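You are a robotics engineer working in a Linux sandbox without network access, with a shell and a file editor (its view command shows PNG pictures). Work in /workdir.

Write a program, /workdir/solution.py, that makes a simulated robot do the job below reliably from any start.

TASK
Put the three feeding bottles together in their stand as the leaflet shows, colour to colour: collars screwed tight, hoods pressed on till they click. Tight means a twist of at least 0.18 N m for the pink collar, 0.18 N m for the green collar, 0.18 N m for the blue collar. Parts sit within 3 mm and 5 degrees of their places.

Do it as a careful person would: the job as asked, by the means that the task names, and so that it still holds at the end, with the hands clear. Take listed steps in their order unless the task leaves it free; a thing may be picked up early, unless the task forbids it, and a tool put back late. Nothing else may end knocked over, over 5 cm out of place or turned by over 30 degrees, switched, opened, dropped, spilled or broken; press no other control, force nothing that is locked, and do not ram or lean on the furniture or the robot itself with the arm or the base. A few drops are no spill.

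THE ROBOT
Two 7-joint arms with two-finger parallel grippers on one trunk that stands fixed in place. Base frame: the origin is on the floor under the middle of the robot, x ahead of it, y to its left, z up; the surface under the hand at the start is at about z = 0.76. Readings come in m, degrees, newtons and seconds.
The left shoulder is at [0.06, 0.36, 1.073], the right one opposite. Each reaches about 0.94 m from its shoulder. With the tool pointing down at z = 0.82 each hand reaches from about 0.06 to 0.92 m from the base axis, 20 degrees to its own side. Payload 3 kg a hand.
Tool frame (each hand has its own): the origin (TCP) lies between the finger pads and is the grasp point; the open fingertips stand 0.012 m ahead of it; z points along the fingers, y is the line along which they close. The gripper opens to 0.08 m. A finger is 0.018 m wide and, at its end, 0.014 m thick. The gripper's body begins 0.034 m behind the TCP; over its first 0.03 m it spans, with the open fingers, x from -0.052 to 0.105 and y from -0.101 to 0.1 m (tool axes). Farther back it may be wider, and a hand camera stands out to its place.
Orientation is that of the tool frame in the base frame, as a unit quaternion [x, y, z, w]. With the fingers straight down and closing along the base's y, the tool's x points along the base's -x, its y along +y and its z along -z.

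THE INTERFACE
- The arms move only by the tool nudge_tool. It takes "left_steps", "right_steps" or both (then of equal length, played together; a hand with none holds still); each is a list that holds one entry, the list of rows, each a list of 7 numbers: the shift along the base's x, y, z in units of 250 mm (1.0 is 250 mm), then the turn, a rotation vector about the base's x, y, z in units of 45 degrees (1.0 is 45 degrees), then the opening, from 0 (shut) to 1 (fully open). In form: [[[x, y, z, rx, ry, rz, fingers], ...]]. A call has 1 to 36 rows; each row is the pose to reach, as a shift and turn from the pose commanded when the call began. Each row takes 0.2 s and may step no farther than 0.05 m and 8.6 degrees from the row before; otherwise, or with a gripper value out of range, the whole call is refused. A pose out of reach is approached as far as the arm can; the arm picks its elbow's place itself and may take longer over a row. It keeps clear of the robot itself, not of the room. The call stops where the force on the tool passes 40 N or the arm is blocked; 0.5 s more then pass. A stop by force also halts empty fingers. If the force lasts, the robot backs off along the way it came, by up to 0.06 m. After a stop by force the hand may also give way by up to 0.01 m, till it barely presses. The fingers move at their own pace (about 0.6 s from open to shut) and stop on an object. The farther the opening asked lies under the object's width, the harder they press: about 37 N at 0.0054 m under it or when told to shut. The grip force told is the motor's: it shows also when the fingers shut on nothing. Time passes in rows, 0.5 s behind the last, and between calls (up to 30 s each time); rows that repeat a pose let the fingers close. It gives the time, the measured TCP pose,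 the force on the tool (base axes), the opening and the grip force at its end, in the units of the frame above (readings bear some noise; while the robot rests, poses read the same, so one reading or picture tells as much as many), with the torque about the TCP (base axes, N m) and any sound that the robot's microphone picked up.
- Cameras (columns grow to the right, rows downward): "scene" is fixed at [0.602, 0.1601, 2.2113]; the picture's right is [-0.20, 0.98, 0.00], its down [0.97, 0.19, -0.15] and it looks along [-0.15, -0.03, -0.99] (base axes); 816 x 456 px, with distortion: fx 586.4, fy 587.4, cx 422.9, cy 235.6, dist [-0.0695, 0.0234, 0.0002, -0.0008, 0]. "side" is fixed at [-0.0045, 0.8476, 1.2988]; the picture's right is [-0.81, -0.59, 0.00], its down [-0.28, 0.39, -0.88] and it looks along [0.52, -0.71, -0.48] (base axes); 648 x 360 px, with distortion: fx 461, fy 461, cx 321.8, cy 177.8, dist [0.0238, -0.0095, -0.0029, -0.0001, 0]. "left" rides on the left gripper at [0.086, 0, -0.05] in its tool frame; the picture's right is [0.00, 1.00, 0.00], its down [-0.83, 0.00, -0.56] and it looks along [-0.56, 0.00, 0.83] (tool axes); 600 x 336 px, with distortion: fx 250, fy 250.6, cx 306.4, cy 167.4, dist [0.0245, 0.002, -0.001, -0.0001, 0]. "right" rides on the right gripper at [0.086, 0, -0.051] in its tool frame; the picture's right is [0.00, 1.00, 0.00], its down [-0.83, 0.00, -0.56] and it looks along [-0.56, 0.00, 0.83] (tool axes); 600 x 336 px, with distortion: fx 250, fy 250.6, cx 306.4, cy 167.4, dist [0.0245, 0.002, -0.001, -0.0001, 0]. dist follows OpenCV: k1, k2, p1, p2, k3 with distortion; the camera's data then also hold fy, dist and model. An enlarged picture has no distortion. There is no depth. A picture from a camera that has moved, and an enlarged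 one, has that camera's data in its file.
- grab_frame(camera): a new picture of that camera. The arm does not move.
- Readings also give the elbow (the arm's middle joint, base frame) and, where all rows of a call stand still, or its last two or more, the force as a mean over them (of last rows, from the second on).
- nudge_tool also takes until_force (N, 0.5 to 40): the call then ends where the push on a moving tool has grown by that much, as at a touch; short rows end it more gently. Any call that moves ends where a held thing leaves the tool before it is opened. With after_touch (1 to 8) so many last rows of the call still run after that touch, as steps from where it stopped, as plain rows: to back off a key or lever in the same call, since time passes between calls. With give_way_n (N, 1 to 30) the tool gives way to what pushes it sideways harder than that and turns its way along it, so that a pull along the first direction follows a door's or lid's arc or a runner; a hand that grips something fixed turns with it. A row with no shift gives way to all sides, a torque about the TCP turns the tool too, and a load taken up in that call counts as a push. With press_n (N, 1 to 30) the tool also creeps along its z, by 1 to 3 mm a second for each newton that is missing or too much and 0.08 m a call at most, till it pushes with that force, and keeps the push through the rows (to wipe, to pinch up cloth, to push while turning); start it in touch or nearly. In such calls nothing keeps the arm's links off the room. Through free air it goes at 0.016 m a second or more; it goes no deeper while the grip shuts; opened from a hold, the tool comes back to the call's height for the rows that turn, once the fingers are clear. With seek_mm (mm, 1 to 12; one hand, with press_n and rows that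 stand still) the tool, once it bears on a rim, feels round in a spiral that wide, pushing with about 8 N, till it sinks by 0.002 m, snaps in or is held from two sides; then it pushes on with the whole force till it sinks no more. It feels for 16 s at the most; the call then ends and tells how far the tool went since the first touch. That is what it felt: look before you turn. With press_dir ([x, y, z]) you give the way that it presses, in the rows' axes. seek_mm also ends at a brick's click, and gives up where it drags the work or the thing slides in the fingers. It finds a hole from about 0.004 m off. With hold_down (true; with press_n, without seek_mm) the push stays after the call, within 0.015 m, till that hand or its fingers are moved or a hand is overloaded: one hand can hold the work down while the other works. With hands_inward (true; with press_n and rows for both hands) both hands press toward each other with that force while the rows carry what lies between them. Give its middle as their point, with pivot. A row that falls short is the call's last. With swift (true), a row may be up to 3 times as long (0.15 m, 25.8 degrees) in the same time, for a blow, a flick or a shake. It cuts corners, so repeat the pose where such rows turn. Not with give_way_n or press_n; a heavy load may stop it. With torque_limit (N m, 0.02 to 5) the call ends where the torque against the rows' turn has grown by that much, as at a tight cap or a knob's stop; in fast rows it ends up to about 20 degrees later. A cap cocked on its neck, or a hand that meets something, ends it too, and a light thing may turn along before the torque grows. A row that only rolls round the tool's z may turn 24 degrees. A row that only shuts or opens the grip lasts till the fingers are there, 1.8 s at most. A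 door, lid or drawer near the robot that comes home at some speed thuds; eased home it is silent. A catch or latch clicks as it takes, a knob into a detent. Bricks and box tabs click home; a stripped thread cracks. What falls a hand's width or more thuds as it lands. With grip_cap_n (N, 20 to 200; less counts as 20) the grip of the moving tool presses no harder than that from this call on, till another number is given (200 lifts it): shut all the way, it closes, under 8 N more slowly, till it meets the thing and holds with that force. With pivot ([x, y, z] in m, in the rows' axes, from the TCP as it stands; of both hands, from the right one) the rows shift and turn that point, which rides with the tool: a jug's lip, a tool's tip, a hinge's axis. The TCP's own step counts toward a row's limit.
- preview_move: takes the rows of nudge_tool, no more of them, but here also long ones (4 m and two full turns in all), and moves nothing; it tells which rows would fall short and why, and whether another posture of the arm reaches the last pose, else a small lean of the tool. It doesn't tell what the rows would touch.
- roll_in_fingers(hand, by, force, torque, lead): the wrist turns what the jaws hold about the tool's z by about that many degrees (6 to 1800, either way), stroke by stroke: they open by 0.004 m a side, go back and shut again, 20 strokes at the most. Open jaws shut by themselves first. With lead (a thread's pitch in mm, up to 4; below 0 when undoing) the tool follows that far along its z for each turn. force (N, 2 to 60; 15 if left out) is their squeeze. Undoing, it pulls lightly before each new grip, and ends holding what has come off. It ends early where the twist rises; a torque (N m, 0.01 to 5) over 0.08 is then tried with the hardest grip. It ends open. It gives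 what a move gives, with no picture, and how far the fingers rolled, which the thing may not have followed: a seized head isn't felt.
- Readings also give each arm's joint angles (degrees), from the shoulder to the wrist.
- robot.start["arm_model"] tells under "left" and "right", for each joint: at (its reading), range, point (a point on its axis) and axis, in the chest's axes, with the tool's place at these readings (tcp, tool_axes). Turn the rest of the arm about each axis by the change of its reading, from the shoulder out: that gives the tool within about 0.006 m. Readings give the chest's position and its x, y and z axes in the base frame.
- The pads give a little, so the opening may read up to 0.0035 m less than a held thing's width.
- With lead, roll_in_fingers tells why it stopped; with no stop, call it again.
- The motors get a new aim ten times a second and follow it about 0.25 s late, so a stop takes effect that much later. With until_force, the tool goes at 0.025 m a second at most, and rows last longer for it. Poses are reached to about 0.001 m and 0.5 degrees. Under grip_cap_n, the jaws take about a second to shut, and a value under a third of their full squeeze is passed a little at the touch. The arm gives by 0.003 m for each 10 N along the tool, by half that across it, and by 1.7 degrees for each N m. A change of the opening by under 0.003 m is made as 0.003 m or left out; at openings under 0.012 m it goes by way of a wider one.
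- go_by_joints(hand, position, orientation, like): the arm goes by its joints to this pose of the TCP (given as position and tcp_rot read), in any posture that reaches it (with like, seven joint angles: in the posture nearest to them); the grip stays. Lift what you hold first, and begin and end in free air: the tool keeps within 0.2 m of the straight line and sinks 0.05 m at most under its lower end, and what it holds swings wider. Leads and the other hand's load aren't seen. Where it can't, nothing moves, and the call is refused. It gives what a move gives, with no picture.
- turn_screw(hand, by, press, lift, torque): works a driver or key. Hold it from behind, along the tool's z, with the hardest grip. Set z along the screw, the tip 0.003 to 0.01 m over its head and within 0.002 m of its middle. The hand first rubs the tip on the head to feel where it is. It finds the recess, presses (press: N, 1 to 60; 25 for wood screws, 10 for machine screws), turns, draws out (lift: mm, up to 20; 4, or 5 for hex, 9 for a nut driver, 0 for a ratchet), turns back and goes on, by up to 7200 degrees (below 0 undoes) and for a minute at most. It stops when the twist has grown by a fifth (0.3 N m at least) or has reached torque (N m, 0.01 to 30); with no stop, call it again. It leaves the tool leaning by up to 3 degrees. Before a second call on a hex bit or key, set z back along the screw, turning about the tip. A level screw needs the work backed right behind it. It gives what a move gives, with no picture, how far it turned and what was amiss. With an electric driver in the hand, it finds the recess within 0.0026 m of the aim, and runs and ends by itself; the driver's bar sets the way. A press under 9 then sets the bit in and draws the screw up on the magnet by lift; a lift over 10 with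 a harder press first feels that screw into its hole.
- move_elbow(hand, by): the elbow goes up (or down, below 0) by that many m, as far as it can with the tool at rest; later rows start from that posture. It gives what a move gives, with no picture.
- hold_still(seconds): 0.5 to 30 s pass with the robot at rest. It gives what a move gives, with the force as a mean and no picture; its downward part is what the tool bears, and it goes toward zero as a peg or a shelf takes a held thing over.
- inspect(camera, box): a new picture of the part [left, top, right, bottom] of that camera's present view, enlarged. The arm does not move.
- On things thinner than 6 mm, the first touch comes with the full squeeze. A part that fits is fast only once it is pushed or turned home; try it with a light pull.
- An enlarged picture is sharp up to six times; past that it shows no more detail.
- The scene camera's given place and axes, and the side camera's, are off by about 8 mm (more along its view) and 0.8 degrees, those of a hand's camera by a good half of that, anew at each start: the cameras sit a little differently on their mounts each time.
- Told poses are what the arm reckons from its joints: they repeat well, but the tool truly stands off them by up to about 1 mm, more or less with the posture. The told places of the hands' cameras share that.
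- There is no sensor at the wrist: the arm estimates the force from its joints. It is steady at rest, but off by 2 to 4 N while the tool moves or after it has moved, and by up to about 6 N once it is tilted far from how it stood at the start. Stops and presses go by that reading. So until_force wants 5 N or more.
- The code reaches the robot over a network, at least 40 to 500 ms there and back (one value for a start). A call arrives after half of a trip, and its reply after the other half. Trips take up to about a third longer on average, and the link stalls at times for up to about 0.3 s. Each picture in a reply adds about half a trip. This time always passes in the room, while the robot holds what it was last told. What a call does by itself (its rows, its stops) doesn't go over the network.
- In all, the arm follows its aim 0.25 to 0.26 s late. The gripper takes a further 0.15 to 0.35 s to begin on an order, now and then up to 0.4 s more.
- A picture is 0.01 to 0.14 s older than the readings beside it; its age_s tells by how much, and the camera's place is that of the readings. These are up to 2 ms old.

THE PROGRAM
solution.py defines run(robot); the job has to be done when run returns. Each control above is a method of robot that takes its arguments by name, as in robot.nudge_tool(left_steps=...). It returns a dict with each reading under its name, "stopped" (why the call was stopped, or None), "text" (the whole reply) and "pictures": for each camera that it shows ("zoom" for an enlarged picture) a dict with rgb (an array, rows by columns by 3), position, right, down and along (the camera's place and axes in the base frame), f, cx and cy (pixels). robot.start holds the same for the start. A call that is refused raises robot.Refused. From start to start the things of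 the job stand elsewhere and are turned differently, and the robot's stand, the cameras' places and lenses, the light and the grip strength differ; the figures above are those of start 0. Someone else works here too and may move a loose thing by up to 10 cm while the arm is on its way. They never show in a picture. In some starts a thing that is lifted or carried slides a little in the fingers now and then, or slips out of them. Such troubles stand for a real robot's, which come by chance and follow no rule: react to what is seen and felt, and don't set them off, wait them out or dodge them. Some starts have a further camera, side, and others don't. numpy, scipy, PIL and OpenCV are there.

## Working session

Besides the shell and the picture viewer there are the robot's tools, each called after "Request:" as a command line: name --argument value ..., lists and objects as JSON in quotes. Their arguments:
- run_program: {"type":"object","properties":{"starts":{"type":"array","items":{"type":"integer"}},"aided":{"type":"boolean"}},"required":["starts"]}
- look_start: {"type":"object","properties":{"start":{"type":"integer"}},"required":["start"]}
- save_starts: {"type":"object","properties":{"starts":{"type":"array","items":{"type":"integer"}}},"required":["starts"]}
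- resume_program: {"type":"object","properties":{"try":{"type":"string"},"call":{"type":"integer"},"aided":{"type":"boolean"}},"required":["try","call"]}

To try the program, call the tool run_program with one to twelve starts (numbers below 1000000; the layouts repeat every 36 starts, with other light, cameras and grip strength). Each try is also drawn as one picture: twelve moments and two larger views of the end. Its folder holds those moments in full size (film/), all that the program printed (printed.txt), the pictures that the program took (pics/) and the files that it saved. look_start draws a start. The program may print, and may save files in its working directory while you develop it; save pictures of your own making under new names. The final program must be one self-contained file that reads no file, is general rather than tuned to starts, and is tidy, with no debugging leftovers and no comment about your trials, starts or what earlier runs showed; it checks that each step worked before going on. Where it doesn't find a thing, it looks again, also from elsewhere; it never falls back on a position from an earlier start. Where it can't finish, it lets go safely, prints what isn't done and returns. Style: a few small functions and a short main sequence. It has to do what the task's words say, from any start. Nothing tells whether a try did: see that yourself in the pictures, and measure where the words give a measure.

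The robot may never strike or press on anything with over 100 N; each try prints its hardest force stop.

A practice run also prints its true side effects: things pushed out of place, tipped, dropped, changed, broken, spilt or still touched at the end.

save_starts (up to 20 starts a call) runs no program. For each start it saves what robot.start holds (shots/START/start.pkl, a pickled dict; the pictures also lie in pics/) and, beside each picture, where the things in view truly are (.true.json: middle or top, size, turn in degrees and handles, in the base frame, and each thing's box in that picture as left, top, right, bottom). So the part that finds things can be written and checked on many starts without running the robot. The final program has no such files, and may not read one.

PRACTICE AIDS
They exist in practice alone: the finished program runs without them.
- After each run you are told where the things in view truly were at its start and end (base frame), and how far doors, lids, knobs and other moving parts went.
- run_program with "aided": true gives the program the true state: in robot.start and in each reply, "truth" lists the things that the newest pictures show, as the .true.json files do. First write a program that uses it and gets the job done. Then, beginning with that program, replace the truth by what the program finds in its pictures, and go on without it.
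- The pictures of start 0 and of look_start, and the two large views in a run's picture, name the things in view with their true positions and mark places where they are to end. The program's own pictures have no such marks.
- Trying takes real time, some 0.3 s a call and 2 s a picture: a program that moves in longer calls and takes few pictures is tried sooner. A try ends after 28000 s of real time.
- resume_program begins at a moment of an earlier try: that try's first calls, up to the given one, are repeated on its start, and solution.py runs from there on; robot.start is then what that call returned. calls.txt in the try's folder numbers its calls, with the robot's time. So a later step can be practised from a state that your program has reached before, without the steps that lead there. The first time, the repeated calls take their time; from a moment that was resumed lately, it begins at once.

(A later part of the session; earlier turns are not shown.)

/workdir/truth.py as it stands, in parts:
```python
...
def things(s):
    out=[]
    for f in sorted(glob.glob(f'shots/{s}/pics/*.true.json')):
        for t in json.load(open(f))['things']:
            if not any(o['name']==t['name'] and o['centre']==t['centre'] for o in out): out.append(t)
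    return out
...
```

```bash
cd /workdir && cat src/i_plan.py src/j_skills.py
```

```text
@dataclass(frozen=True)
class Handling:
    """How a kind of part is gripped and where it belongs (m and N)."""
    tips: float  # the lowest height on the part to which the fingers may reach
    opening: float  # of the jaws before and after the grip
    width: float  # that the jaws read when they hold it
    squeeze: float
    seat: float  # height of its foot over the table when it is in place
    clear: float  # how far over that it is free of what it goes into
    drop: float = 0.0  # how far over its place it is let go


HANDLING = {"bottle": Handling(0.1, 0.062, 0.039, 30, 0.01, 0.022),
            "tube": Handling(0.0885, 0.054, 0.0375, 20, 0.025, 0.1, 0.013),
            "teat": Handling(0.01, 0.046, 0.021, 20, 0.122, 0.005),
            "collar": Handling(0.0125, 0.064, 0.0455, 200, 0.1135, 0.053),
            "hood": Handling(0.013, 0.07, 0.0525, 200, 0.125, 0.041)}
LEANS = (0, 15, -15, 30, -30, 40, -40, 50, -50, 60, -60, 70, -70)
YAWS = range(0, 360, 15)
PITCH = 0.003
GRIP = 0.0255
TWIST_STROKE = 30
TIGHT = 0.35


def slant_cost(frames):
    """Cost of leaning the hand, forward or (far more) sideways."""
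    return 2 * np.arccos(np.clip(-frames[:, 2, 2], -1, 1)) ** 2 + 15 * frames[:, 2, 1] ** 2


def grips(arm, room, part, leans, steep=0.7):
    """For each lean of the hand against the part's axis, the best pose that grips the part."""
    how, aims = HANDLING[part.kind], np.array(list(itertools.product(YAWS, leans)))
    frames = part.frame @ np.array([pointing(*aim) for aim in aims])
    aims, frames = aims[-frames[:, 2, 2] > steep], frames[-frames[:, 2, 2] > steep]
    if not len(aims):
        return {}
    heights = how.tips + 0.008 * np.cos(np.radians(aims[:, 1:])) + 0.009 * np.abs(np.sin(np.radians(aims[:, 1:])))
    poses = ranked(arm, room, part.at(heights) - 0.004 * frames[:, :, 2], frames, how.opening, slant_cost(frames), max(0.06, how.clear + 0.015))
    return {aims[pose.number, 1]: pose for pose in poses[::-1]}


def stem_grips(arm, room, tube):
    """Poses that grip a lying tube by its stem; jaws that stand askew turn it as they shut."""
    azimuth, poses = np.degrees(np.arctan2(*tube.frame[1::-1, 2])), []
    for skew, opening in ((0, 0.026), (30, 0.036), (55, 0.054)):
        aims = np.array(list(itertools.product({skew, -skew, 180 + skew, 180 - skew}, (0, 20, -20, 35, -35), (0.058, 0.045, 0.032, 0.02), (0.005, 0.009))))
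        frames = np.array([pointing(azimuth + yaw, tilt) for yaw, tilt in aims[:, :2]])
        costs = slant_cost(frames) + skew / 15 + 30 * (0.058 - aims[:, 2]) + 400 * (aims[:, 3] - 0.005)
        poses += ranked(arm, room, tube.at(aims[:, 2:3]) - aims[:, 3:] * frames[:, :, 2], frames, opening, costs, 0.06)[:1]
    return poses


def destination(bench, part, colour):
    """The part as it is to stand on a stack."""
    return replace(part, place=np.append(bench.stacks[colour][-1].middle()[:2], TABLE + HANDLING[part.kind].seat), frame=np.eye(3))


def any_ways(bench, part, room):
    """Ways (cost, arm, grip) to take a part at all, the best first."""
    ways = [(pose.cost, arm, pose) for arm in bench.arms for pose in grips(arm, room, part, LEANS).values()]
    if part.kind == "tube":
        ways += [(pose.cost, arm, pose) for arm in bench.arms for pose in stem_grips(arm, room, part)]
    return sorted(ways, key=lambda way: way[0])


def direct_ways(bench, part, colour):
    """Ways (cost, arm, grip) to take a part such that the same hand can put it on a stack, the best first."""
    goal, ways = destination(bench, part, colour), []
    goal.place = goal.place + HANDLING[part.kind].drop * UP
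    here, there = bench.room(part), bench.room(part, *bench.stacks[colour])
    for arm in bench.arms:
        picks = grips(arm, here, part, LEANS)
        seats = grips(arm, there, goal, list(picks), 0.3) if picks else {}
        ways += [(picks[lean].cost + seat.cost, arm, picks[lean]) for lean, seat in seats.items()]
    return sorted(ways, key=lambda way: way[0])


def foreseen(bench, kind):
    """The bench as it will be when the parts of a kind are put on."""
    later = copy.copy(bench)
    later.loose = [part for part in bench.loose if KINDS.index(part.kind) >= KINDS.index(kind)]
    later.stacks = {colour: stack + [destination(bench, replace(stack[0], kind=k), colour) for k in KINDS[len(stack) - 1:KINDS.index(kind) + 1]]
                    for colour, stack in bench.stacks.items()}
    return later


def standing_poses(bench, arm, colour):
    """Poses in which the arm's load stands in its place on a stack, the best first."""
    how, level = HANDLING[arm.load.kind], pointing(0)
    frames = np.array([turn(np.radians(yaw) * UP) @ aligning(level @ arm.load.frame[:, 2], UP) @ level for yaw in YAWS])
    places = destination(bench, arm.load, colour).place + how.drop * UP - frames @ arm.load.place
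    return ranked(arm, bench.room(*bench.stacks[colour]), places, frames, how.opening, slant_cost(frames), how.clear + 0.015)


def open_spots(bench, radius, keep_off):
    """Places on the table with room round them and so far from the stand's middle, those within easy reach of both arms first."""
    free = np.uint8(bench.open_table() & (np.linalg.norm(GRID - bench.rings()[1].place[:2], axis=2) > keep_off))
    free = cv2.erode(free, np.ones((11, 11))) * (sum(footprint(thing, free.shape, CORNER) for thing in bench.things()) == 0)
    room = cv2.distanceTransform(np.uint8(free), cv2.DIST_L2, 5) * CELL
    scores = (room > radius + 0.008) * (1 + np.minimum(room, radius + 0.04) - 0.15 * np.linalg.norm(GRID - [0.42, 0.1], axis=2))
    while scores.max() > 0:
        row, column = np.unravel_index(scores.argmax(), scores.shape)
        yield GRID[row, column]
        cv2.circle(scores, (int(column), int(row)), 12, 0, -1)


def resting_pose(bench, arm):
    """A pose that lays the arm's load down where it will be easy to take."""
    held, frame, options = arm.held(), arm.pose()[1], []
    if held.lean() < 30:
        frame = aligning(held.frame[:, 2], UP) @ frame
    frames = np.array([turn(np.radians(yaw) * UP) @ frame for yaw in range(0, 360, 45)])
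    opening = min(0.08, arm.width() + 0.018)
    outline, fingers = np.vstack(arm.load.pieces()) @ frame.T, np.vstack(hand_shape(opening)) @ frame.T
    middle, z = frames @ arm.load.middle(), TABLE + max(0.001 - outline[:, 2].min(), 0.006 - fingers[:, 2].min())
    radius = np.linalg.norm((outline - frame @ arm.load.middle())[:, :2], axis=1).max()
    later, colour = foreseen(bench, held.kind), held.colour if held.colour in COLOURS else bench.rings()[1].colour
    for spot in itertools.islice(open_spots(bench, radius, 0.13 if held.kind == "hood" else 0), 8):
        poses = ranked(arm, bench.room(), np.c_[spot - middle[:, :2], np.full(8, z)], frames, opening, rise=0.06)
        for pose in poses[:6 if held.lean() > 30 else 1]:
            ways = direct_ways(later, arm.load.placed(pose.place, pose.frame), colour)
            options.append((0.3 * pose.cost + (ways[0][0] if ways else 20), pose))
        if options and min(cost for cost, _ in options) < (3.3 if held.lean() > 30 else 0.7):
            break
    if not options:
        raise Trouble(f"there is no room to put the {held} down")
    return min(options, key=lambda option: option[0])[1]


def screw_stroke(bench, colour):
    """The arm, first pose and angle of the best stroke for turning a collar."""
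    room, collar, options = bench.room(*bench.stacks[colour]), bench.stacks[colour][-1], []
    for arm in bench.arms:
        for pose in grips(arm, room, replace(collar, frame=np.eye(3)), [0]).values():
            postures = np.tile(pose.posture, (20, 1))
            postures[:, 6] = (arm.chain.low[6] + arm.chain.high[6]) / 2 + arm.inward * np.radians(np.arange(-142.5, 150, 15))
            frames, margins = arm.chain.forward(postures)[3], room.margin(arm, postures, pose.opening)
            for first, count in itertools.product(range(16), (4, 6, 8, 11)):
                if first + count < 20 and margins[first:first + count + 1].min() > 0.003:
                    cost = pose.cost - count / 4 - 100 * min(0.012, margins[first:first + count + 1].min()) + abs(first + count / 2 - 9.5) / 20
                    yaw = np.degrees(np.arctan2(-frames[first, 1, 0], -frames[first, 0, 0]))
                    options.append((cost, arm, replace(pose, frame=pointing(yaw), posture=postures[first]), 15 * count))
    if not options:
        raise Trouble(f"no hand can turn the {collar}")
    return min(options, key=lambda option: option[0])[1:]


def side_holds(bench, room, helper, colour):
    """Poses in which a hand, slanting in clear of the neighbours, holds a bottle by its body; the best first."""
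    middle, bottle = bench.rings()[1], bench.stacks[colour][1]
    row, end = middle.frame[:, 0], (bench.stacks[colour][0].place - middle.place) @ middle.frame[:, 0] / 0.086
    yaws = np.degrees(np.arctan2(row[1], row[0])) + np.array(YAWS)
    aims = [(yaw, tilt) for yaw in yaws for tilt in (50, 55) if abs(heading(yaw) @ row) < 0.1 or end * heading(yaw) @ row < -0.1]
    places = [bottle.at(0.0665 + 0.0016 * (tilt - 50)) - 0.012 * heading(yaw) for yaw, tilt in aims]
    poses = [ranked(helper, room, places, [pointing(*aim) for aim in aims], 0.072, rise=0.1, swivel=swivel) for swivel in (0, -0.8, -1.1)]
    return sorted(sum(poses, []), key=lambda pose: pose.cost)


def tightening_ways(bench, colour, *without):
    """Ways (cost, helper, hold, arm, grip) for one hand to hold a bottle while the other twists its collar, the best first."""
    room, ways = bench.room(*without, *(part for stack in bench.stacks.values() for part in stack[1:])), []
    place, offsets = bench.stacks[colour][-1].at(GRIP), np.arange(-15, 46, 15)
    for helper, arm in itertools.permutations(bench.arms):
        for hold in side_holds(bench, room, helper, colour)[:8]:
            facing = np.degrees(np.arctan2(*-hold.frame[1::-1, 2])) + offsets
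            for grip in ranked(arm, room, [place] * 5, [pointing(yaw) for yaw in facing], HANDLING["collar"].opening, np.abs(offsets - 15) / 50, 0.1):
                turned_to = arm.chain.low[6] + 0.1 < grip.posture[6] + arm.inward * np.radians(TWIST_STROKE) < arm.chain.high[6] - 0.1
                gap = apart(balls(arm, grip.posture[None])[:, :6], balls(helper, hold.posture[None]))[0]
                if turned_to and gap > 0.01:
                    ways.append((hold.cost + grip.cost + 0.02 / gap, helper, hold, arm, grip))
    return sorted(ways, key=lambda way: way[0])
def pick(bench, arm, part, grip):
    """Takes a loose part, following it by eye on the way down."""
    bench.go(arm, shifted(arm, grip, 0.2 * UP))
    wide = bench.confirm(arm)
    arm.jaws(grip.opening)
    arm.glide(grip.place + 0.055 * UP, grip.frame)
    lies = part.lean() > 30 or part.place[2] > TABLE + 0.004
    seen, = fit([part], [wide, arm.look(part)], FLOATS if lies else SLIDES)
    if seen.match < 0.35:
        raise Trouble(f"the {part} is not seen where it was")
    spin = seen.frame @ part.frame.T
    place, frame = spin @ (grip.place - part.place) + seen.place, turn(Rotation.from_matrix(spin).as_rotvec() * UP) @ grip.frame
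    arm.glide(place + 0.04 * UP, frame)
    if arm.glide(place, frame, pace=0.005, until_force=10)["stopped"]:
        raise Trouble(f"the fingers met something at the {part}")
    arm.jaws(0, grip_cap_n=HANDLING[part.kind].squeeze)
    if arm.width() < 0.004:
        raise Trouble(f"the fingers missed the {part}")
    arm.hold(seen)
    bench.loose.remove(part)
    rise(arm, 0.2)


def let_go(arm, opening):
    """Opens the jaws and gives the load as it was let go."""
    part, arm.load = arm.held(), None
    arm.jaws(opening)
    return part


def lay_down(bench, arm):
    """Puts the load on an open spot of the table."""
    arm.check_load(arm.look(arm.held()))
    pose = resting_pose(bench, arm)
    bench.go(arm, shifted(arm, pose, 0.2 * UP))
    bench.confirm(arm)
    arm.glide(pose.place + 0.02 * UP, pose.frame)
    arm.touch(pose.place)
    part = let_go(arm, pose.opening)
    rise(arm, 0.06)
    bench.loose += fit([part], [arm.look(part)], FLOATS if part.lean() > 30 else SLIDES, 0.015)
    rise(arm, 0.14)


def take_anyhow(bench, part):
    """Takes a part by whatever grip there is room for; a neighbour that hems it in is set aside first."""
    ways = any_ways(bench, part, bench.room(part))
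    if not ways or ways[0][0] > 6:
        for neighbour in sorted(bench.loose, key=lambda other: np.linalg.norm(other.middle() - part.middle()))[1:5]:
            freed, moves = any_ways(bench, part, bench.room(part, neighbour)), any_ways(bench, neighbour, bench.room(neighbour))
            if freed and moves and (not ways or max(freed[0][0], moves[0][0]) < ways[0][0] - 2):
                pick(bench, moves[0][1], neighbour, moves[0][2])
                lay_down(bench, moves[0][1])
                ways = any_ways(bench, part, bench.room(part))
                break
    if not ways:
        raise Trouble(f"no hand can get at the {part}")
    pick(bench, ways[0][1], part, ways[0][2])
    return ways[0][1]


def make_room(bench):
    """Sets aside the parts that bottles in the stand would hem in."""
    for arm in bench.arms:
        if arm.load:
            lay_down(bench, arm)
    for part in list(bench.loose):
        if part.kind != "bottle" and part in bench.loose:
            later = any_ways(bench, part, foreseen(bench, part.kind).room(part))
            if not later or later[0][0] > 3.5:
                bottles = [other for other in bench.loose if other.kind == "bottle"]
                early = any_ways(bench, part, bench.room(part, *bottles))
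                if early and (not later or early[0][0] < later[0][0] - 1.5):
                    lay_down(bench, take_anyhow(bench, part))


def suits(part, kind, colour):
    return part.kind == kind and (part.colour == colour or part.colour not in COLOURS)


def fetch(bench, kind, colour):
    """Gets a part into a hand such that it can go on a stack, and gives that arm."""
    for _ in range(4):
        arm = next((arm for arm in bench.arms if arm.load), None)
        if not arm:
            parts = [part for part in bench.loose if suits(part, kind, colour)]
            if not parts:
                raise Trouble(f"no {kind} for the {colour} bottle is to be seen")
            ways = [(*way, part) for part in parts for way in direct_ways(bench, part, colour)[:1] if way[0] < 5]
            if ways:
                _, arm, grip, part = min(ways, key=lambda way: way[0])
                pick(bench, arm, part, grip)
            else:
                arm = take_anyhow(bench, min(parts, key=lambda part: min((way[0] for way in any_ways(bench, part, bench.room(part))), default=99)))
        well_held = suits(arm.load, kind, colour) and arm.width() > 0.6 * HANDLING[kind].width
        if well_held and any(pose.cost < 6 for pose in standing_poses(bench, arm, colour)):
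            return arm
        lay_down(bench, arm)
    raise Trouble(f"the {kind} cannot be held as the {colour} bottle needs it")


def note_top(bench, colour, view):
    """Sees exactly where the top of a stack is, if the view shows it."""
    stack = bench.stacks[colour]
    if len(stack) == 1:
        others = [piece for other in bench.stacks.values() for part in other[1:] for piece in part.pieces()]
        rings = fit(bench.rings(), [view.hiding(others)], reach=0.005)
        if rings[0].match > 0.4:
            bench.note_stand(rings)
        return
    landmark = landmark_of(stack)
    seen, = fit([landmark], [view], reach=0.005)
    if seen.match > 0.4:
        stack[-1] = replace(stack[-1], place=stack[-1].place + seen.place - landmark.place)


def landmark_of(stack):
    """What shows best where the top of a stack is."""
    top = stack[-1]
    if top.kind == "collar":
        return Thing("nipple", "amber", np.append(top.place[:2], TABLE + HANDLING["teat"].seat), np.eye(3))
    return replace(top, kind="flange") if top.kind == "tube" else top


def line_up(bench, arm, colour):
    """Brings the load, upright, just over a stack, and gives the place of the tool at which it will be home."""
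    how, poses = HANDLING[arm.load.kind], standing_poses(bench, arm, colour)
    if not poses:
        raise Trouble(f"the {arm.load} cannot be brought to the {colour} bottle")
    bench.go(arm, shifted(arm, poses[0], (how.clear + 0.07) * UP))
    arm.check_load(bench.confirm(arm))
    for rounds in range(4):
        frame = aligning(arm.held().frame[:, 2], UP) @ arm.pose()[1]
        place = destination(bench, arm.load, colour).place - frame @ arm.load.place
        if rounds and np.linalg.norm((place - arm.pose()[0])[:2]) < 0.004:
            arm.glide(place + (how.clear + 0.008) * UP, frame)
            return place
        arm.glide(place + (how.clear + 0.025) * UP, frame)
        view = arm.look(arm.held(), *(bench.rings() if arm.load.kind == "bottle" else [landmark_of(bench.stacks[colour])]))
        arm.check_load(view)
        note_top(bench, colour, view)
    raise Trouble(f"the {arm.load} does not stay still in the fingers")


def lower(arm, home):
    """Lowers the load till it is in its place, or for a collar on its thread."""
    kind = arm.load.kind
    if kind == "tube":
        if arm.touch(home + HANDLING[kind].drop * UP) and arm.pose()[0][2] > home[2] + 0.025:
            raise Trouble("the tube does not go into the neck")
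        return
    enough = home[2] + {"bottle": 0.008, "teat": 0.003, "collar": 0.0095, "hood": 0.0045}[kind]
    arm.touch(home - 0.003 * UP)
    if arm.pose()[0][2] > enough and kind == "collar":
        for angle in (-20, 20):
            arm.press(12, angle)
    if arm.pose()[0][2] > enough and kind != "teat":
        arm.press(10, seek_mm=5)
    if arm.pose()[0][2] > enough or arm.width() < 0.004:
        raise Trouble(f"the {arm.load} does not go home")
    if kind == "hood":
        clicked = any("snap" in arm.press(force, rows=10)["text"] for force in (24, 30))
        if not clicked:
            raise Trouble(f"the {arm.load} did not click")


def verify(bench, arm, colour):
    """Looks at the part last put on a stack."""
    stack = bench.stacks[colour]
    landmark = landmark_of(stack)
    top = np.append(landmark.place[:2], np.vstack(landmark.pieces())[:, 2].max())
    aims = np.array(list(itertools.product(YAWS, (0, 0.04, 0.08))))
    places = [top + 0.08 * UP - back * heading(yaw) for yaw, back in aims]
    for pose in ranked(arm, bench.room(), places, [pointing(yaw) for yaw in aims[:, 0]], arm.opening, 10 * aims[:, 1])[:1]:
        bench.go(arm, pose)
    seen, = fit([landmark], [arm.look(landmark)])
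    shift = seen.place - landmark.place
    stack[-1] = replace(stack[-1], place=stack[-1].place + shift)
    if seen.match < 0.4 or np.linalg.norm(shift) > 0.005:
        raise Trouble(f"the {stack.pop()} does not sit right on the {colour} bottle")


def add(bench, colour, kind):
    """Puts the next part on a stack."""
    if any(part.kind == kind for part in bench.stacks[colour]):
        return
    arm = fetch(bench, kind, colour)
    lower(arm, line_up(bench, arm, colour))
    part = let_go(arm, HANDLING[kind].opening)
    goal = destination(bench, part, colour)
    bench.stacks[colour].append(replace(goal, place=part.place) if kind == "collar" else goal)
    rise(arm, 0.08)
    if kind != "collar":
        verify(bench, arm, colour)
```

```bash
cd /workdir && cat src/k_screw.py src/m_main.py dev_log.py dev_resume.py dev_stop.py resume.py offline.py tr.sh
```

```text
def take_collar(arm, collar, frame):
    """Shuts the jaws on the collar's upper step; if they meet its wider skirt, it stands higher than was thought."""
    for _ in range(5):
        arm.glide(collar.at(GRIP), frame)
        arm.jaws(0, grip_cap_n=HANDLING["collar"].squeeze)
        if 0.043 < arm.width() < 0.0495:
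            return
        collar.place = collar.place + (0.002 if arm.width() > 0.045 else -0.003) * UP
        arm.jaws(HANDLING["collar"].opening)
    raise Trouble(f"the fingers get no hold on the {collar}")


def release_collar(arm, turn_back):
    arm.relax()
    arm.jaws(HANDLING["collar"].opening)
    arm.nudge(0.002 * UP, turn_back * UP, rows=1 + int(turn_back / 22))


def screw_on(bench, colour):
    """Puts a collar on and runs it down its thread with one hand, pushing so that the bottle does not turn along."""
    add(bench, colour, "collar")
    arm, start, angle = screw_stroke(bench, colour)
    collar, seat, spare = bench.stacks[colour][-1], TABLE + HANDLING["collar"].seat, 0
    bench.go(arm, raised(arm, start, start.place[2] + 0.08))
    bench.confirm(arm)
    arm.jaws(HANDLING["collar"].opening)
    arm.glide(collar.at(GRIP + 0.004), start.frame)
    for _ in range(1500 // angle):
        take_collar(arm, collar, start.frame)
        arm.press(24, -angle, rows=angle // 15)
        spare = spare + angle if collar.place[2] < seat + 0.001 else 0
        collar.place = collar.place - min(PITCH * angle / 360, collar.place[2] - seat) * UP
        release_collar(arm, angle if spare < 150 else 0)
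        if spare >= 150:
            rise(arm, 0.08)
            return verify(bench, arm, colour)
    raise Trouble(f"the {collar} does not screw down")


def clear_lane(bench, colour):
    """Sets aside a part that lies where a hand has to go to hold a bottle, and gives the best way to tighten its collar."""
    ways = tightening_ways(bench, colour)
    if not ways or ways[0][0] > 3:
        for part in sorted(bench.loose, key=lambda part: np.linalg.norm(part.place - bench.stacks[colour][0].place))[:2]:
            freed = tightening_ways(bench, colour, part)
            if freed and (not ways or freed[0][0] < ways[0][0] - 1):
                lay_down(bench, take_anyhow(bench, part))
                ways = tightening_ways(bench, colour)
    if not ways:
        raise Trouble(f"no hand can hold the {colour} bottle")
    return ways[0][1:]


def hold_bottle(bench, helper, hold, bottle):
    """Comes down beside a bottle, goes in and grips its body."""
    aside = replace(hold, place=hold.place - 0.025 * unit(hold.frame[:, 2] * [1, 1, 0]))
    helper.jaws(hold.opening)
    travel(helper, bench.other(helper), bench.room(), raised(helper, aside, hold.place[2] + 0.12))
    helper.glide(aside.place + 0.025 * UP, hold.frame)
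    for place in ((aside.place + hold.place) / 2, hold.place):
        if helper.glide(place, hold.frame, pace=0.005, until_force=12)["stopped"]:
            raise Trouble(f"the hand met something at the {bottle}")
    helper.jaws(0, grip_cap_n=200)
    if helper.width() < 0.045:
        raise Trouble(f"the fingers get no hold on the {bottle}")


def twist(arm, helper):
    """Turns the gripped collar till it resists, lets it go, and gives the twist that both arms felt (N m)."""
    arm.press(25, rows=4)
    if not arm.press(25, -TWIST_STROKE, rows=TWIST_STROKE // 2, torque_limit=0.45)["stopped"]:
        release_collar(arm, TWIST_STROKE)
        return 0.0
    arm.press(25, rows=4)
    arm.press(25, -3.5)
    loaded = arm.read("wrist_torque")[2] - helper.read("wrist_torque")[2]
    release_collar(arm, 0)
    return (loaded - arm.read("wrist_torque")[2] + helper.read("wrist_torque")[2]) / 2


def tighten(bench, colour):
    """Twists a collar tight while the other hand holds the bottle."""
    helper, hold, arm, grip = clear_lane(bench, colour)
    collar = bench.stacks[colour][-1]
    bench.go(arm, shifted(arm, grip, 0.2 * UP))
    bench.confirm(arm)
    arm.jaws(grip.opening)
    hold_bottle(bench, helper, hold, bench.stacks[colour][1])
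    arm.glide(collar.at(GRIP + 0.03), grip.frame)
    for _ in range(25):
        take_collar(arm, collar, grip.frame)
        felt = twist(arm, helper)
        if felt > TIGHT:
            break
    rise(arm, 0.2)
    withdraw(helper)
    bench.park(helper)
    if felt <= TIGHT or collar.place[2] > TABLE + HANDLING["collar"].seat + 0.0025:
        raise Trouble(f"the {collar} does not get tight on its seat")
    print(f"The {collar} is tight at {felt:.2f} N m.")


def withdraw(arm):
    """Opens an empty hand and takes it up, and if it slants first back, out of the work."""
    if arm.opening == 0:
        arm.jaws(arm.width() + 0.018)
    place, frame = arm.pose()
    if place[2] < 1.0:
        arm.glide(place - 0.03 * frame[:, 2])
        rise(arm, 0.12)
STEPS = [("bottle in its ring", add, "bottle"), ("vent tube", add, "tube"), ("teat", add, "teat"),
         ("collar", screw_on), ("tight collar", tighten), ("hood", add, "hood")]


def recover(bench):
    """Takes the hands up and out of the work, letting go of all but a load, and looks at the table anew."""
    for arm in sorted(bench.arms, key=lambda arm: -arm.pose()[0][2]):
        if arm.width() < 0.004:
            arm.load = None
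        if not arm.load:
            withdraw(arm)
        if arm.pose()[0][2] < 1.1:
            rise(arm, 1.1 - arm.pose()[0][2])
    bench.survey()


def persist(bench, step, *arguments):
    """Does a step, and after trouble looks again and tries anew; tells whether it got done."""
    for attempt in range(6):
        try:
            if attempt or not bench.stacks:
                recover(bench)
            step(bench, *arguments)
            return True
        except Trouble as trouble:
            print(f"Trouble: {trouble}.")
    return False


def retire(bench):
    """Puts down whatever is still held and takes both hands clear."""
    for arm in bench.arms:
        if arm.load:
            lay_down(bench, arm)
    for arm in sorted(bench.arms, key=lambda arm: -arm.pose()[0][2]):
        withdraw(arm)
    for arm in bench.arms:
        bench.park(arm)


def run(robot):
    bench, undone = Bench(robot), {}
    persist(bench, make_room)
    for (name, step, *arguments), colour in itertools.product(STEPS, COLOURS):
        if colour not in undone and not (bench.stacks and persist(bench, step, colour, *arguments)):
            undone[colour] = name
    persist(bench, retire)
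    for colour, name in undone.items():
        print(f"Not done: the {colour} bottle lacks its {name} and all that comes after.")


import pickle, time, traceback, sys
LOG, TRACE, STATE = [], [], {}
def _plain(x):
    if isinstance(x, Thing): return dict(vars(x))
    return x
def _state(b):
    return dict(table=b.table, fixtures=[_plain(t) for t in b.fixtures], loose=[_plain(t) for t in b.loose], stacks={c: [_plain(t) for t in s] for c, s in b.stacks.items()},
                mounts=[a.mount.copy() for a in b.arms], woods=[a.wood for a in b.arms], loads=[_plain(a.load) for a in b.arms], sights=[_plain(a.sight) for a in b.arms], openings=[a.opening for a in b.arms])
def say(*a):
    b = STATE["bench"]; TRACE.append("%4d %6.1f " % (STATE.get("calls", 0), b.arms[0].readings["clock"]) + " ".join(str(np.round(x, 4).tolist()) if isinstance(x, (np.ndarray, float)) else str(x) for x in a))
_init = Bench.__init__
def init(self, robot):
    _init(self, robot); STATE["bench"] = self
Bench.__init__ = init
_look = Arm.look
def look(self, *things):
    v = _look(self, *things); STATE["calls"] = STATE.get("calls", 0) + 1
    LOG.append(dict(side=self.side, pose=self.pose(), q=self.posture(), width=self.width(), load=_plain(self.load), state=_state(STATE["bench"]), call=STATE["calls"],
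                    things=[_plain(t) for t in things], who=sys._getframe(1).f_code.co_name, truth=STATE.pop("truth", None)))
    say("look", len(LOG) - 1, self.side, LOG[-1]["who"]); return v
Arm.look = look
_order = Arm.order
def order(self, control, **kw):
    try:
        return _order(self, control, **kw)
    finally:
        r = self.readings; STATE["calls"] = STATE.get("calls", 0) + 1
        STATE.setdefault("states", {})[STATE["calls"]] = pickle.dumps(_state(STATE["bench"]))
        f = sys._getframe(1)
        while f.f_code.co_name in ("nudge", "glide", "swing", "travel"): f = f.f_back
        say(" ", self.side[0], f.f_code.co_name, {k: v for k, v in kw.items() if k in ("press_n", "seek_mm", "torque_limit")} or "", self.read("position"), "F", self.read("contact_force"), "Tz", float(self.read("wrist_torque")[2]), float(STATE["bench"].other(self).read("wrist_torque")[2]) if "press_n" in kw else "", "w", self.width(),
            (r["stopped"] or "")[:90], *[l[:150] for l in r["text"].split("\n") if "heard" in l or "seek" in l])
Arm.order = order
_fit = fit
def fit(things, views, freedom=SLIDES, reach=0.008, mount=None):
    out = _fit(things, views, freedom, reach, mount); who = sys._getframe(1).f_code.co_name
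    if who not in ("find", "find_stand"):
        say("   fit", who, things[0], "moved", ((out[0].middle() - things[0].middle()) * 1000).round(1), "turned %.1f" % np.degrees(np.arccos(np.clip(out[0].frame[:, 2] @ things[0].frame[:, 2], -1, 1))), "match %.2f" % out[0].match, out[0].middle())
    return out
def _traced(fn):
    def inner(*a, **k):
        say("==", fn.__name__, *[str(x) if not isinstance(x, (Pose, Arm)) else ("cost %.1f open %.3f" % (x.cost, x.opening) if isinstance(x, Pose) else x.side) for x in a if isinstance(x, (str, Thing, Arm, Pose))])
        try: return fn(*a, **k)
        except Trouble as t:
            if not getattr(t, "told", 0): say("!!", t); t.told = 1
            raise
    inner.__name__ = fn.__name__
    return inner
for _n in ("pick", "lay_down", "add", "screw_on", "recover", "make_room", "line_up", "lower", "verify", "tighten", "hold_bottle"): globals()[_n] = _traced(globals()[_n])
STEPS = [(n, globals()[f.__name__], *a) for n, f, *a in STEPS]
def restore(b, s):
    T = lambda d: d and Thing(**{k: np.array(v) if isinstance(v, list) else v for k, v in d.items()})
    b.table = tuple(np.array(x) for x in s["table"]); b.fixtures = [T(d) for d in s["fixtures"]]; b.loose = [T(d) for d in s["loose"]]; b.stacks = {c: [T(d) for d in v] for c, v in s["stacks"].items()}
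    for a, m, w, l, o in zip(b.arms, s["mounts"], s["woods"], s["loads"], s["openings"]): a.mount, a.wood, a.load, a.opening = np.array(m), np.float32(w), T(l), o
    for a, l in zip(b.arms, s['sights']): a.sight = T(l)
_run = run
def run(robot):
    t0 = time.time()
    try:
        globals().get("dev_run", _run)(robot)
    except Exception:
        print(traceback.format_exc()[-400:])
    finally:
        b = STATE["bench"]
        pickle.dump(dict(log=LOG, things=[_plain(t) for t in b.things()], table=b.table, mounts=[a.mount for a in b.arms], states=STATE.get("states")), open("log.pkl", "wb"))
        open("trace.txt", "w").write("\n".join(TRACE) + "\n")
        print("real", round(time.time() - t0), "sim", b.arms[0].readings["clock"])
def resumed(robot):
    robot.start.setdefault("pictures", {})
    for side in ("left", "right"):
        robot.start["pictures"][side] = robot.grab_frame(camera=side)["pictures"][side]
    STATE["calls"] += 2
    bench = Bench(robot); restore(bench, SAVED)
    return bench
def dev_run(robot):
    bench = resumed(robot)
    arm, helper = bench.arms
    y0 = arm.pose()[1]
    def rel(tag):
        t = {x["name"]: x for x in robot.grab_frame(camera="right")["truth"]}
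        c, b = t["blue collar"], t["blue feeding bottle"]
        key = [k for k in c if "turn" in k or "yaw" in k][0]
        print(tag, "hand %.1f rel %.1f bottle %.1f Tz %.2f %.2f Fz %.0f" % (Rotation.from_matrix(arm.pose()[1] @ y0.T).as_rotvec(degrees=True)[2], c[key] - b[key], b[key], arm.read("wrist_torque")[2], helper.read("wrist_torque")[2], arm.read("contact_force")[2]))
    rel("start")
    for force, steps in ((15, (-2, -2, -2)), (25, (0, -2, -2, 4, 4, 4, 4, 4, 4, -4, -4, -4, -4, -4, -4))):
        for a in steps:
            arm.press(force, a, rows=4); rel("P%d %+d" % (force, a))
    release_collar(arm); rel("free")
"""resume.py RUN CALL -> prints dev code that restores the bench as it was after that call"""
import pickle,sys,base64,zlib
S=pickle.load(open(f'runs/{sys.argv[1]}/log.pkl','rb'))['states']; s=S[min(k for k in S if k>=int(sys.argv[2]))]
print('import base64,zlib\nSAVED=pickle.loads(zlib.decompress(base64.b64decode(%r)))\nSTATE["calls"]=%s'%(base64.b64encode(zlib.compress(s)),sys.argv[2]))
from replay import *
import lib
LAY=pickle.load(open('layouts.pkl','rb'))
class Fake:
    class Refused(Exception): pass
    def __init__(s,n): s.start=truth.start(n)
def bench_of(n):
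    b=Bench(Fake(n)); L=LAY[n]
    b.loose=[Thing(**t) for t in L['parts']]; b.fixtures=[Thing(**t) for t in L['fix']]
    b.note_stand([Thing(**t) for t in L['rings']])
    back=b.fixtures[0].place[0]+0.11
    b.table=(np.array([back-.55,-.42]),np.array([back,.68]))
    return b
if __name__=='__main__':
  for n in range(int(sys.argv[1]),int(sys.argv[2])):
    b=bench_of(n); t0=time.time(); line=''
    for kind in KINDS:
        todo=list(b.stacks); line+=' | '
        while todo:
            c=todo.pop(0)
            opts=[(w,p) for p in b.loose if p.kind==kind and (p.colour==c or p.colour not in COLOURS) for w in direct_ways(b,p,c)[:1]]
            if opts:
                (cost,arm,g),p=min(opts,key=lambda o:o[0][0])
                lean=np.degrees(np.arccos(np.clip(-g.frame[:,2]@p.frame[:,2],-1,1)))
                line+='%s%.0f/%.1f '%(arm.side[0],lean,cost)
            else:
                p=[p for p in b.loose if p.kind==kind and (p.colour==c or p.colour not in COLOURS)][0]
                line+='XX(%s) '%''.join(a.side[0] for a in b.arms if grips(a,b.room(p),p,LEANS))
            b.loose.remove(p); b.stacks[c].append(destination(b,p,c))
    print(n,line,round(time.time()-t0),flush=True)
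#!/bin/sh
# short form of a run's trace
grep "==\|fit\|touch\|press\|!!" runs/$1/trace.txt | grep -v "== lower\|== line_up\|== verify" | sed 's/stopped in row \([0-9]*\).*as was asked.*/STOP/; s/fit //; s/moved //; s/turned/t/; s/match/m/' | tr -s ' ' | cut -c1-${2:-150}
```

View /workdir/start0/pics/000_side.png

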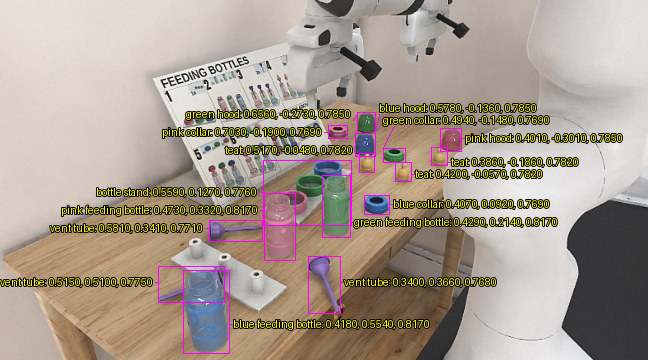

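```bash
cd /workdir && ls runs | tail -12; ls runs/028* ; cat replay.py; cat truth.py; python3 -c "
import truth,json
for t in truth.things(0): print(t)
" | cut -c1-260 | head -30
```

```text
020_start1
021_start1
022_start1
023_start1
024_start1
025_start1
026_start1
027_start1
028_start0
028_start12
028_start14
028_start6
runs/028_start0:
calls.txt
film
film.png
log.pkl
pics
printed.txt
solution.py
trace.txt

runs/028_start12:
calls.txt
film
film.png
log.pkl
pics
printed.txt
solution.py
trace.txt

runs/028_start14:
calls.txt
film
film.png
log.pkl
pics
printed.txt
solution.py
trace.txt

runs/028_start6:
calls.txt
film
film.png
log.pkl
pics
printed.txt
solution.py
trace.txt
from lib import *
import pic, truth, pickle, glob, time, sys, os, re
from PIL import Image
def overlay(view, things, scale=1):
    im = cv2.resize(view.im, None, fx=scale, fy=scale, interpolation=cv2.INTER_CUBIC)
    for t in things:
        p, n = view.outline(t)
        for u in (view.project(p)+.5)*scale-.5:
            if 0<=u[0]<im.shape[1]-1 and 0<=u[1]<im.shape[0]-1: im[int(round(u[1])), int(round(u[0]))] = (255,0,0)
    return im
def load(d, mounts=None, upto=None):
    d = 'runs/'+d; L = pickle.load(open(d+'/log.pkl','rb')); V=[]; wood={}
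    for f,e in zip(sorted(glob.glob(d+'/pics/*zoom.png'), key=lambda f:int(os.path.basename(f).split('_')[0])), L['log'][:upto]):
        c = pic.load(f); h=e['side']; p,R=e['pose']; wood.setdefault(h, wood_chroma(c['rgb']))
        v = View(c, wood[h], np.zeros(6) if mounts is None else L['mounts'][h=='right'])
        v=v.hiding([x@R.T+p for x in hand_shape(e['width'])[:2]+(Thing(**e['load']).pieces() if e['load'] else [])])
        v.h=h; v.im=c['rgb']; v.e=e; v.name=os.path.basename(f)[:-9]; V.append(v)
    return V, L
def sheet(ims, cols, out='v/a.png'):
    ims = list(ims); ims += [np.zeros_like(ims[0])]*(-len(ims)%cols)
    Image.fromarray(np.vstack([np.hstack(ims[k:k+cols]) for k in range(0,len(ims),cols)])).save(out)
def true_things(s, T=None):
    out=[]
    for t in (T or truth.things(s%36)):
        n=t['name']; c=np.array(t['centre'])
        if n=='vent tube' or n=='bottle stand' or 'leaflet' in n: continue
        kind=n.split()[-1]; col='amber' if kind=='teat' else n.split()[0]
        out.append(Thing(kind,col,np.array([c[0],c[1],TABLE]),np.eye(3)))
    return out
def crop(v, t, half=40, scale=4, tint=False, reach=3):
    c=np.int32(v.project(t.middle())); pad=200
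    src = v.im if not tint else np.repeat(np.uint8(np.clip(v.tints[t.colour]*100,0,255))[...,None],3,2)
    im=cv2.copyMakeBorder(src,pad,pad,pad,pad,cv2.BORDER_CONSTANT)
    c=np.clip(c,-pad+half,np.array(v.rgb.shape[1::-1])+pad-half-1)
    im=cv2.resize(im[c[1]+pad-half:c[1]+pad+half,c[0]+pad-half:c[0]+pad+half],None,fx=scale,fy=scale,interpolation=cv2.INTER_CUBIC)
    p,n=v.outline(t)
    def dot(u,col):
        u=(u-c+half+.5)*scale-.5
        if 0<=u[0]<im.shape[1]-1 and 0<=u[1]<im.shape[0]-1: im[int(u[1]):int(u[1])+2,int(u[0]):int(u[0])+2]=col
    for u in v.project(p): dot(u,(255,0,0))
    pts,gaps,_=v.edges(t,reach)
    for q,g in zip(pts,gaps):
        k=np.argmin(np.linalg.norm(p-q,axis=1))
        if np.isfinite(g): dot(v.project(q)+g*n[k],(255,255,0))
    return im
def edgeplot(v, things, scale=2, reach=6):
    im=cv2.resize(v.im,None,fx=scale,fy=scale,interpolation=cv2.INTER_CUBIC)
    def dot(u,col):
        u=(u+.5)*scale-.5
        if 0<=u[0]<im.shape[1]-1 and 0<=u[1]<im.shape[0]-1: im[int(u[1]):int(u[1])+2,int(u[0]):int(u[0])+2]=col
    for t in things:
        p,n=v.outline(t)
        for u in v.project(p): dot(u,(255,0,0))
        pts,gaps,_=v.edges(t,reach)
        for q,g in zip(pts,gaps):
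            k=np.argmin(np.linalg.norm(p-q,axis=1))
            if np.isfinite(g): dot(v.project(q)+g*n[k],(255,255,0))
    return im
def things_of(e):
    s=e['state']; T=[Thing(**t) for t in s['fixtures']+s['loose']+sum(s['stacks'].values(),[])]
    rings=[t for t in T if t.kind=='ring']
    return T+[replace(r,kind='stand',colour='white') for r in rings[1:2]]
def same(v, f=600, size=(300,400), c=(150,60)):
    M=np.array([[f/v.f,0,c[0]-f/v.f*v.centre[0]],[0,f/v.f,c[1]-f/v.f*v.centre[1]]])
    return cv2.warpAffine(v.im,M,size,flags=cv2.INTER_CUBIC)
class _Fake:
    class Refused(Exception): pass
    def __init__(s,n): s.start=truth.start(n%36)
def bench_at(run, i):
    """bench as at look i of a run (other arm: its last logged posture or lookout)"""
    L=pickle.load(open(f'runs/{run}/log.pkl','rb')); e=L['log'][i]; s=e['state']; b=Bench(_Fake(int(run.split('start')[1])))
    T=lambda d: d and Thing(**d)
    b.table=s['table']; b.fixtures=[T(d) for d in s['fixtures']]; b.loose=[T(d) for d in s['loose']]; b.stacks={c:[T(d) for d in v] for c,v in s['stacks'].items()}
    for a,m,w,l in zip(b.arms,s['mounts'],s['woods'],s['loads']):
        a.mount,a.wood,a.load=m,w,T(l)
        if a.side==e['side']: put(a,e['q'])
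        else: put(a,b.lookout(a,LOOKOUTS[a.side][0]).posture)
    return b
def put(a,q):
    _,_,p,R=a.chain.forward(np.array(q)[None]); a.readings[a.side+'_joint angles']=np.degrees(q); a.readings[a.side+'_position']=p[0]; a.readings[a.side+'_tcp_rot']=Rotation.from_matrix(R[0]).as_quat()
def explain(b, arm, goal, start=None):
    other=b.other(arm); room=b.room(); path=np.linspace(arm.posture() if start is None else start,goal.posture,24)
    print('q',np.degrees(path[[0,-1]]).round().astype(int).tolist())
    print('room',(room.margin(arm,path,arm.width(),arm.load)*1000).round().astype(int).tolist())
    print('balls',((room.gap(balls(arm,path)[:,:8],.1)-BALL).min(0)*1000).round().astype(int).tolist())
    print('other',(apart(balls(arm,path),balls(other,other.posture()[None]))*1000).round().astype(int).tolist())
import json,glob,pickle,numpy as np
def things(s):
    out=[]
    for f in sorted(glob.glob(f'shots/{s}/pics/*.true.json')):
        for t in json.load(open(f))['things']:
            if not any(o['name']==t['name'] and o['centre']==t['centre'] for o in out): out.append(t)
    return out
def start(s): return pickle.load(open(f'shots/{s}/start.pkl','rb'))
{'name': 'bottle stand', 'centre': [0.559, 0.127, 0.776], 'size': [0.26, 0.088, 0.032], 'yaw': -82.0, 'tilt': 0, 'foot_top_z': [0.76, 0.792], 'box': [185, 80, 409, 175]}
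{'name': 'pink feeding bottle', 'centre': [0.473, 0.332, 0.817], 'size': [0.054, 0.054, 0.114], 'yaw': 20.0, 'tilt': 0, 'foot_top_z': [0.76, 0.874], 'box': [465, 20, 625, 115]}
{'name': 'vent tube', 'centre': [0.515, 0.51, 0.775], 'size': [0.04, 0.038, 0.102], 'yaw': -39.0, 'tilt': 77, 'foot_top_z': [0.745, 0.805]}
{'name': 'teat', 'centre': [0.42, -0.057, 0.782], 'size': [0.04, 0.04, 0.044], 'yaw': 159.0, 'tilt': 0, 'foot_top_z': [0.76, 0.804], 'box': [55, -8, 119, 20]}
{'name': 'green feeding bottle', 'centre': [0.429, 0.214, 0.817], 'size': [0.054, 0.054, 0.114], 'yaw': -25.0, 'tilt': 0, 'foot_top_z': [0.76, 0.874], 'box': [359, -5, 476, 55]}
{'name': 'vent tube', 'centre': [0.34, 0.366, 0.768], 'size': [0.04, 0.038, 0.102], 'yaw': -126.0, 'tilt': 78, 'foot_top_z': [0.739, 0.797]}
{'name': 'teat', 'centre': [0.386, -0.186, 0.782], 'size': [0.04, 0.04, 0.044], 'yaw': 40.0, 'tilt': 0, 'foot_top_z': [0.76, 0.804]}
{'name': 'blue feeding bottle', 'centre': [0.418, 0.554, 0.817], 'size': [0.054, 0.054, 0.114], 'yaw': 87.0, 'tilt': 0, 'foot_top_z': [0.76, 0.874]}
{'name': 'vent tube', 'centre': [0.581, 0.341, 0.771], 'size': [0.04, 0.038, 0.102], 'yaw': 146.0, 'tilt': 81, 'foot_top_z': [0.745, 0.798], 'box': [436, 123, 513, 184]}
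{'name': 'teat', 'centre': [0.517, -0.048, 0.782], 'size': [0.04, 0.04, 0.044], 'yaw': 172.0, 'tilt': 0, 'foot_top_z': [0.76, 0.804], 'box': [121, 81, 164, 117]}
{'name': 'pink collar', 'centre': [0.703, -0.19, 0.769], 'size': [0.054, 0.054, 0.019], 'yaw': 179.0, 'tilt': 0, 'foot_top_z': [0.76, 0.779], 'box': [71, 201, 117, 233]}
{'name': 'pink hood', 'centre': [0.401, -0.301, 0.785], 'size': [0.054, 0.053, 0.05], 'yaw': 138.0, 'tilt': 0, 'foot_top_z': [0.76, 0.809]}
{'name': 'green collar', 'centre': [0.494, -0.148, 0.769], 'size': [0.054, 0.054, 0.019], 'yaw': -9.0, 'tilt': 0, 'foot_top_z': [0.76, 0.779], 'box': [-2, 46, 74, 103]}
{'name': 'green hood', 'centre': [0.656, -0.273, 0.785], 'size': [0.054, 0.053, 0.05], 'yaw': 33.0, 'tilt': 0, 'foot_top_z': [0.76, 0.809], 'box': [-10, 175, 46, 224]}
{'name': 'blue collar', 'centre': [0.407, 0.092, 0.769], 'size': [0.054, 0.054, 0.019], 'yaw': -75.0, 'tilt': 0, 'foot_top_z': [0.76, 0.779], 'box': [233, -4, 283, 14]}
{'name': 'blue hood', 'centre': [0.578, -0.136, 0.785], 'size': [0.054, 0.053, 0.05], 'yaw': -48.0, 'tilt': 0, 'foot_top_z': [0.76, 0.809], 'box': [45, 123, 119, 176]}
```

```bash
cd /workdir && grep -n "!!" runs/028_start12/trace.txt | cut -c1-200; grep -n "== screw_on\|== tighten" runs/028_start12/trace.txt | head; cat runs/028_start12/printed.txt | cut -c1-250 | head -40
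```

```text
427: 297  507.3 !! stopped in row 6 (right hand): the force on the tool passed its limit at 40 N (the readings are from after the stop); the commanded pose is now the measured one
509: 363  619.9 !! stopped in row 12 (right hand): the force on the tool passed its limit at 40 N (the readings are from after the stop); the commanded pose is now the measured one
586: 425  726.9 !! stopped in row 2 (right hand): the held thing left the tool; the commanded pose is now the measured one
605: 438  746.2 !! the blue collar is not seen in the fingers
650: 470  817.8 !! the blue collar does not go home
681: 492  857.3 !! something on the table has moved
700: 507  884.0 !! something on the table has moved
718: 521  909.0 !! something on the table has moved
722: 523  913.3 !! something on the table has moved
739: 537  937.6 !! something on the table has moved
756: 551  962.3 !! something on the table has moved
773: 565  984.8 !! something on the table has moved
790: 579 1010.0 !! something on the table has moved
807: 593 1034.2 !! something on the table has moved
811: 595 1036.5 !! something on the table has moved
828: 609 1060.0 !! something on the table has moved
845: 623 1083.6 !! something on the table has moved
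862: 637 1105.4 !! something on the table has moved
879: 651 1130.5 !! something on the table has moved
896: 665 1153.7 !! something on the table has moved
371: 251  425.2 == screw_on pink
444: 312  528.1 == screw_on pink
467: 331  561.7 == screw_on green
526: 378  642.6 == screw_on green
561: 409  700.2 == screw_on blue
600: 437  746.2 == screw_on blue
619: 449  765.3 == screw_on blue
664: 482  836.8 == screw_on blue
696: 505  878.1 == screw_on blue
714: 519  901.4 == screw_on blue
Trouble: stopped in row 6 (right hand): the force on the tool passed its limit at 40 N (the readings are from after the stop); the commanded pose is now the measured one.
Trouble: stopped in row 12 (right hand): the force on the tool passed its limit at 40 N (the readings are from after the stop); the commanded pose is now the measured one.
Trouble: stopped in row 2 (right hand): the held thing left the tool; the commanded pose is now the measured one.
Trouble: the blue collar is not seen in the fingers.
Trouble: the blue collar does not go home.
Trouble: something on the table has moved.
Trouble: something on the table has moved.
Trouble: something on the table has moved.
Trouble: something on the table has moved.
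Trouble: something on the table has moved.
Trouble: something on the table has moved.
Trouble: something on the table has moved.
Trouble: something on the table has moved.
Trouble: something on the table has moved.
Trouble: something on the table has moved.
Trouble: something on the table has moved.
Trouble: something on the table has moved.
Trouble: something on the table has moved.
Trouble: something on the table has moved.
Trouble: something on the table has moved.
Not done: the blue bottle lacks its collar and all that comes after.
Not done: the pink bottle lacks its tight collar and all that comes after.
Not done: the green bottle lacks its tight collar and all that comes after.
real 1912 sim 1157.7
```

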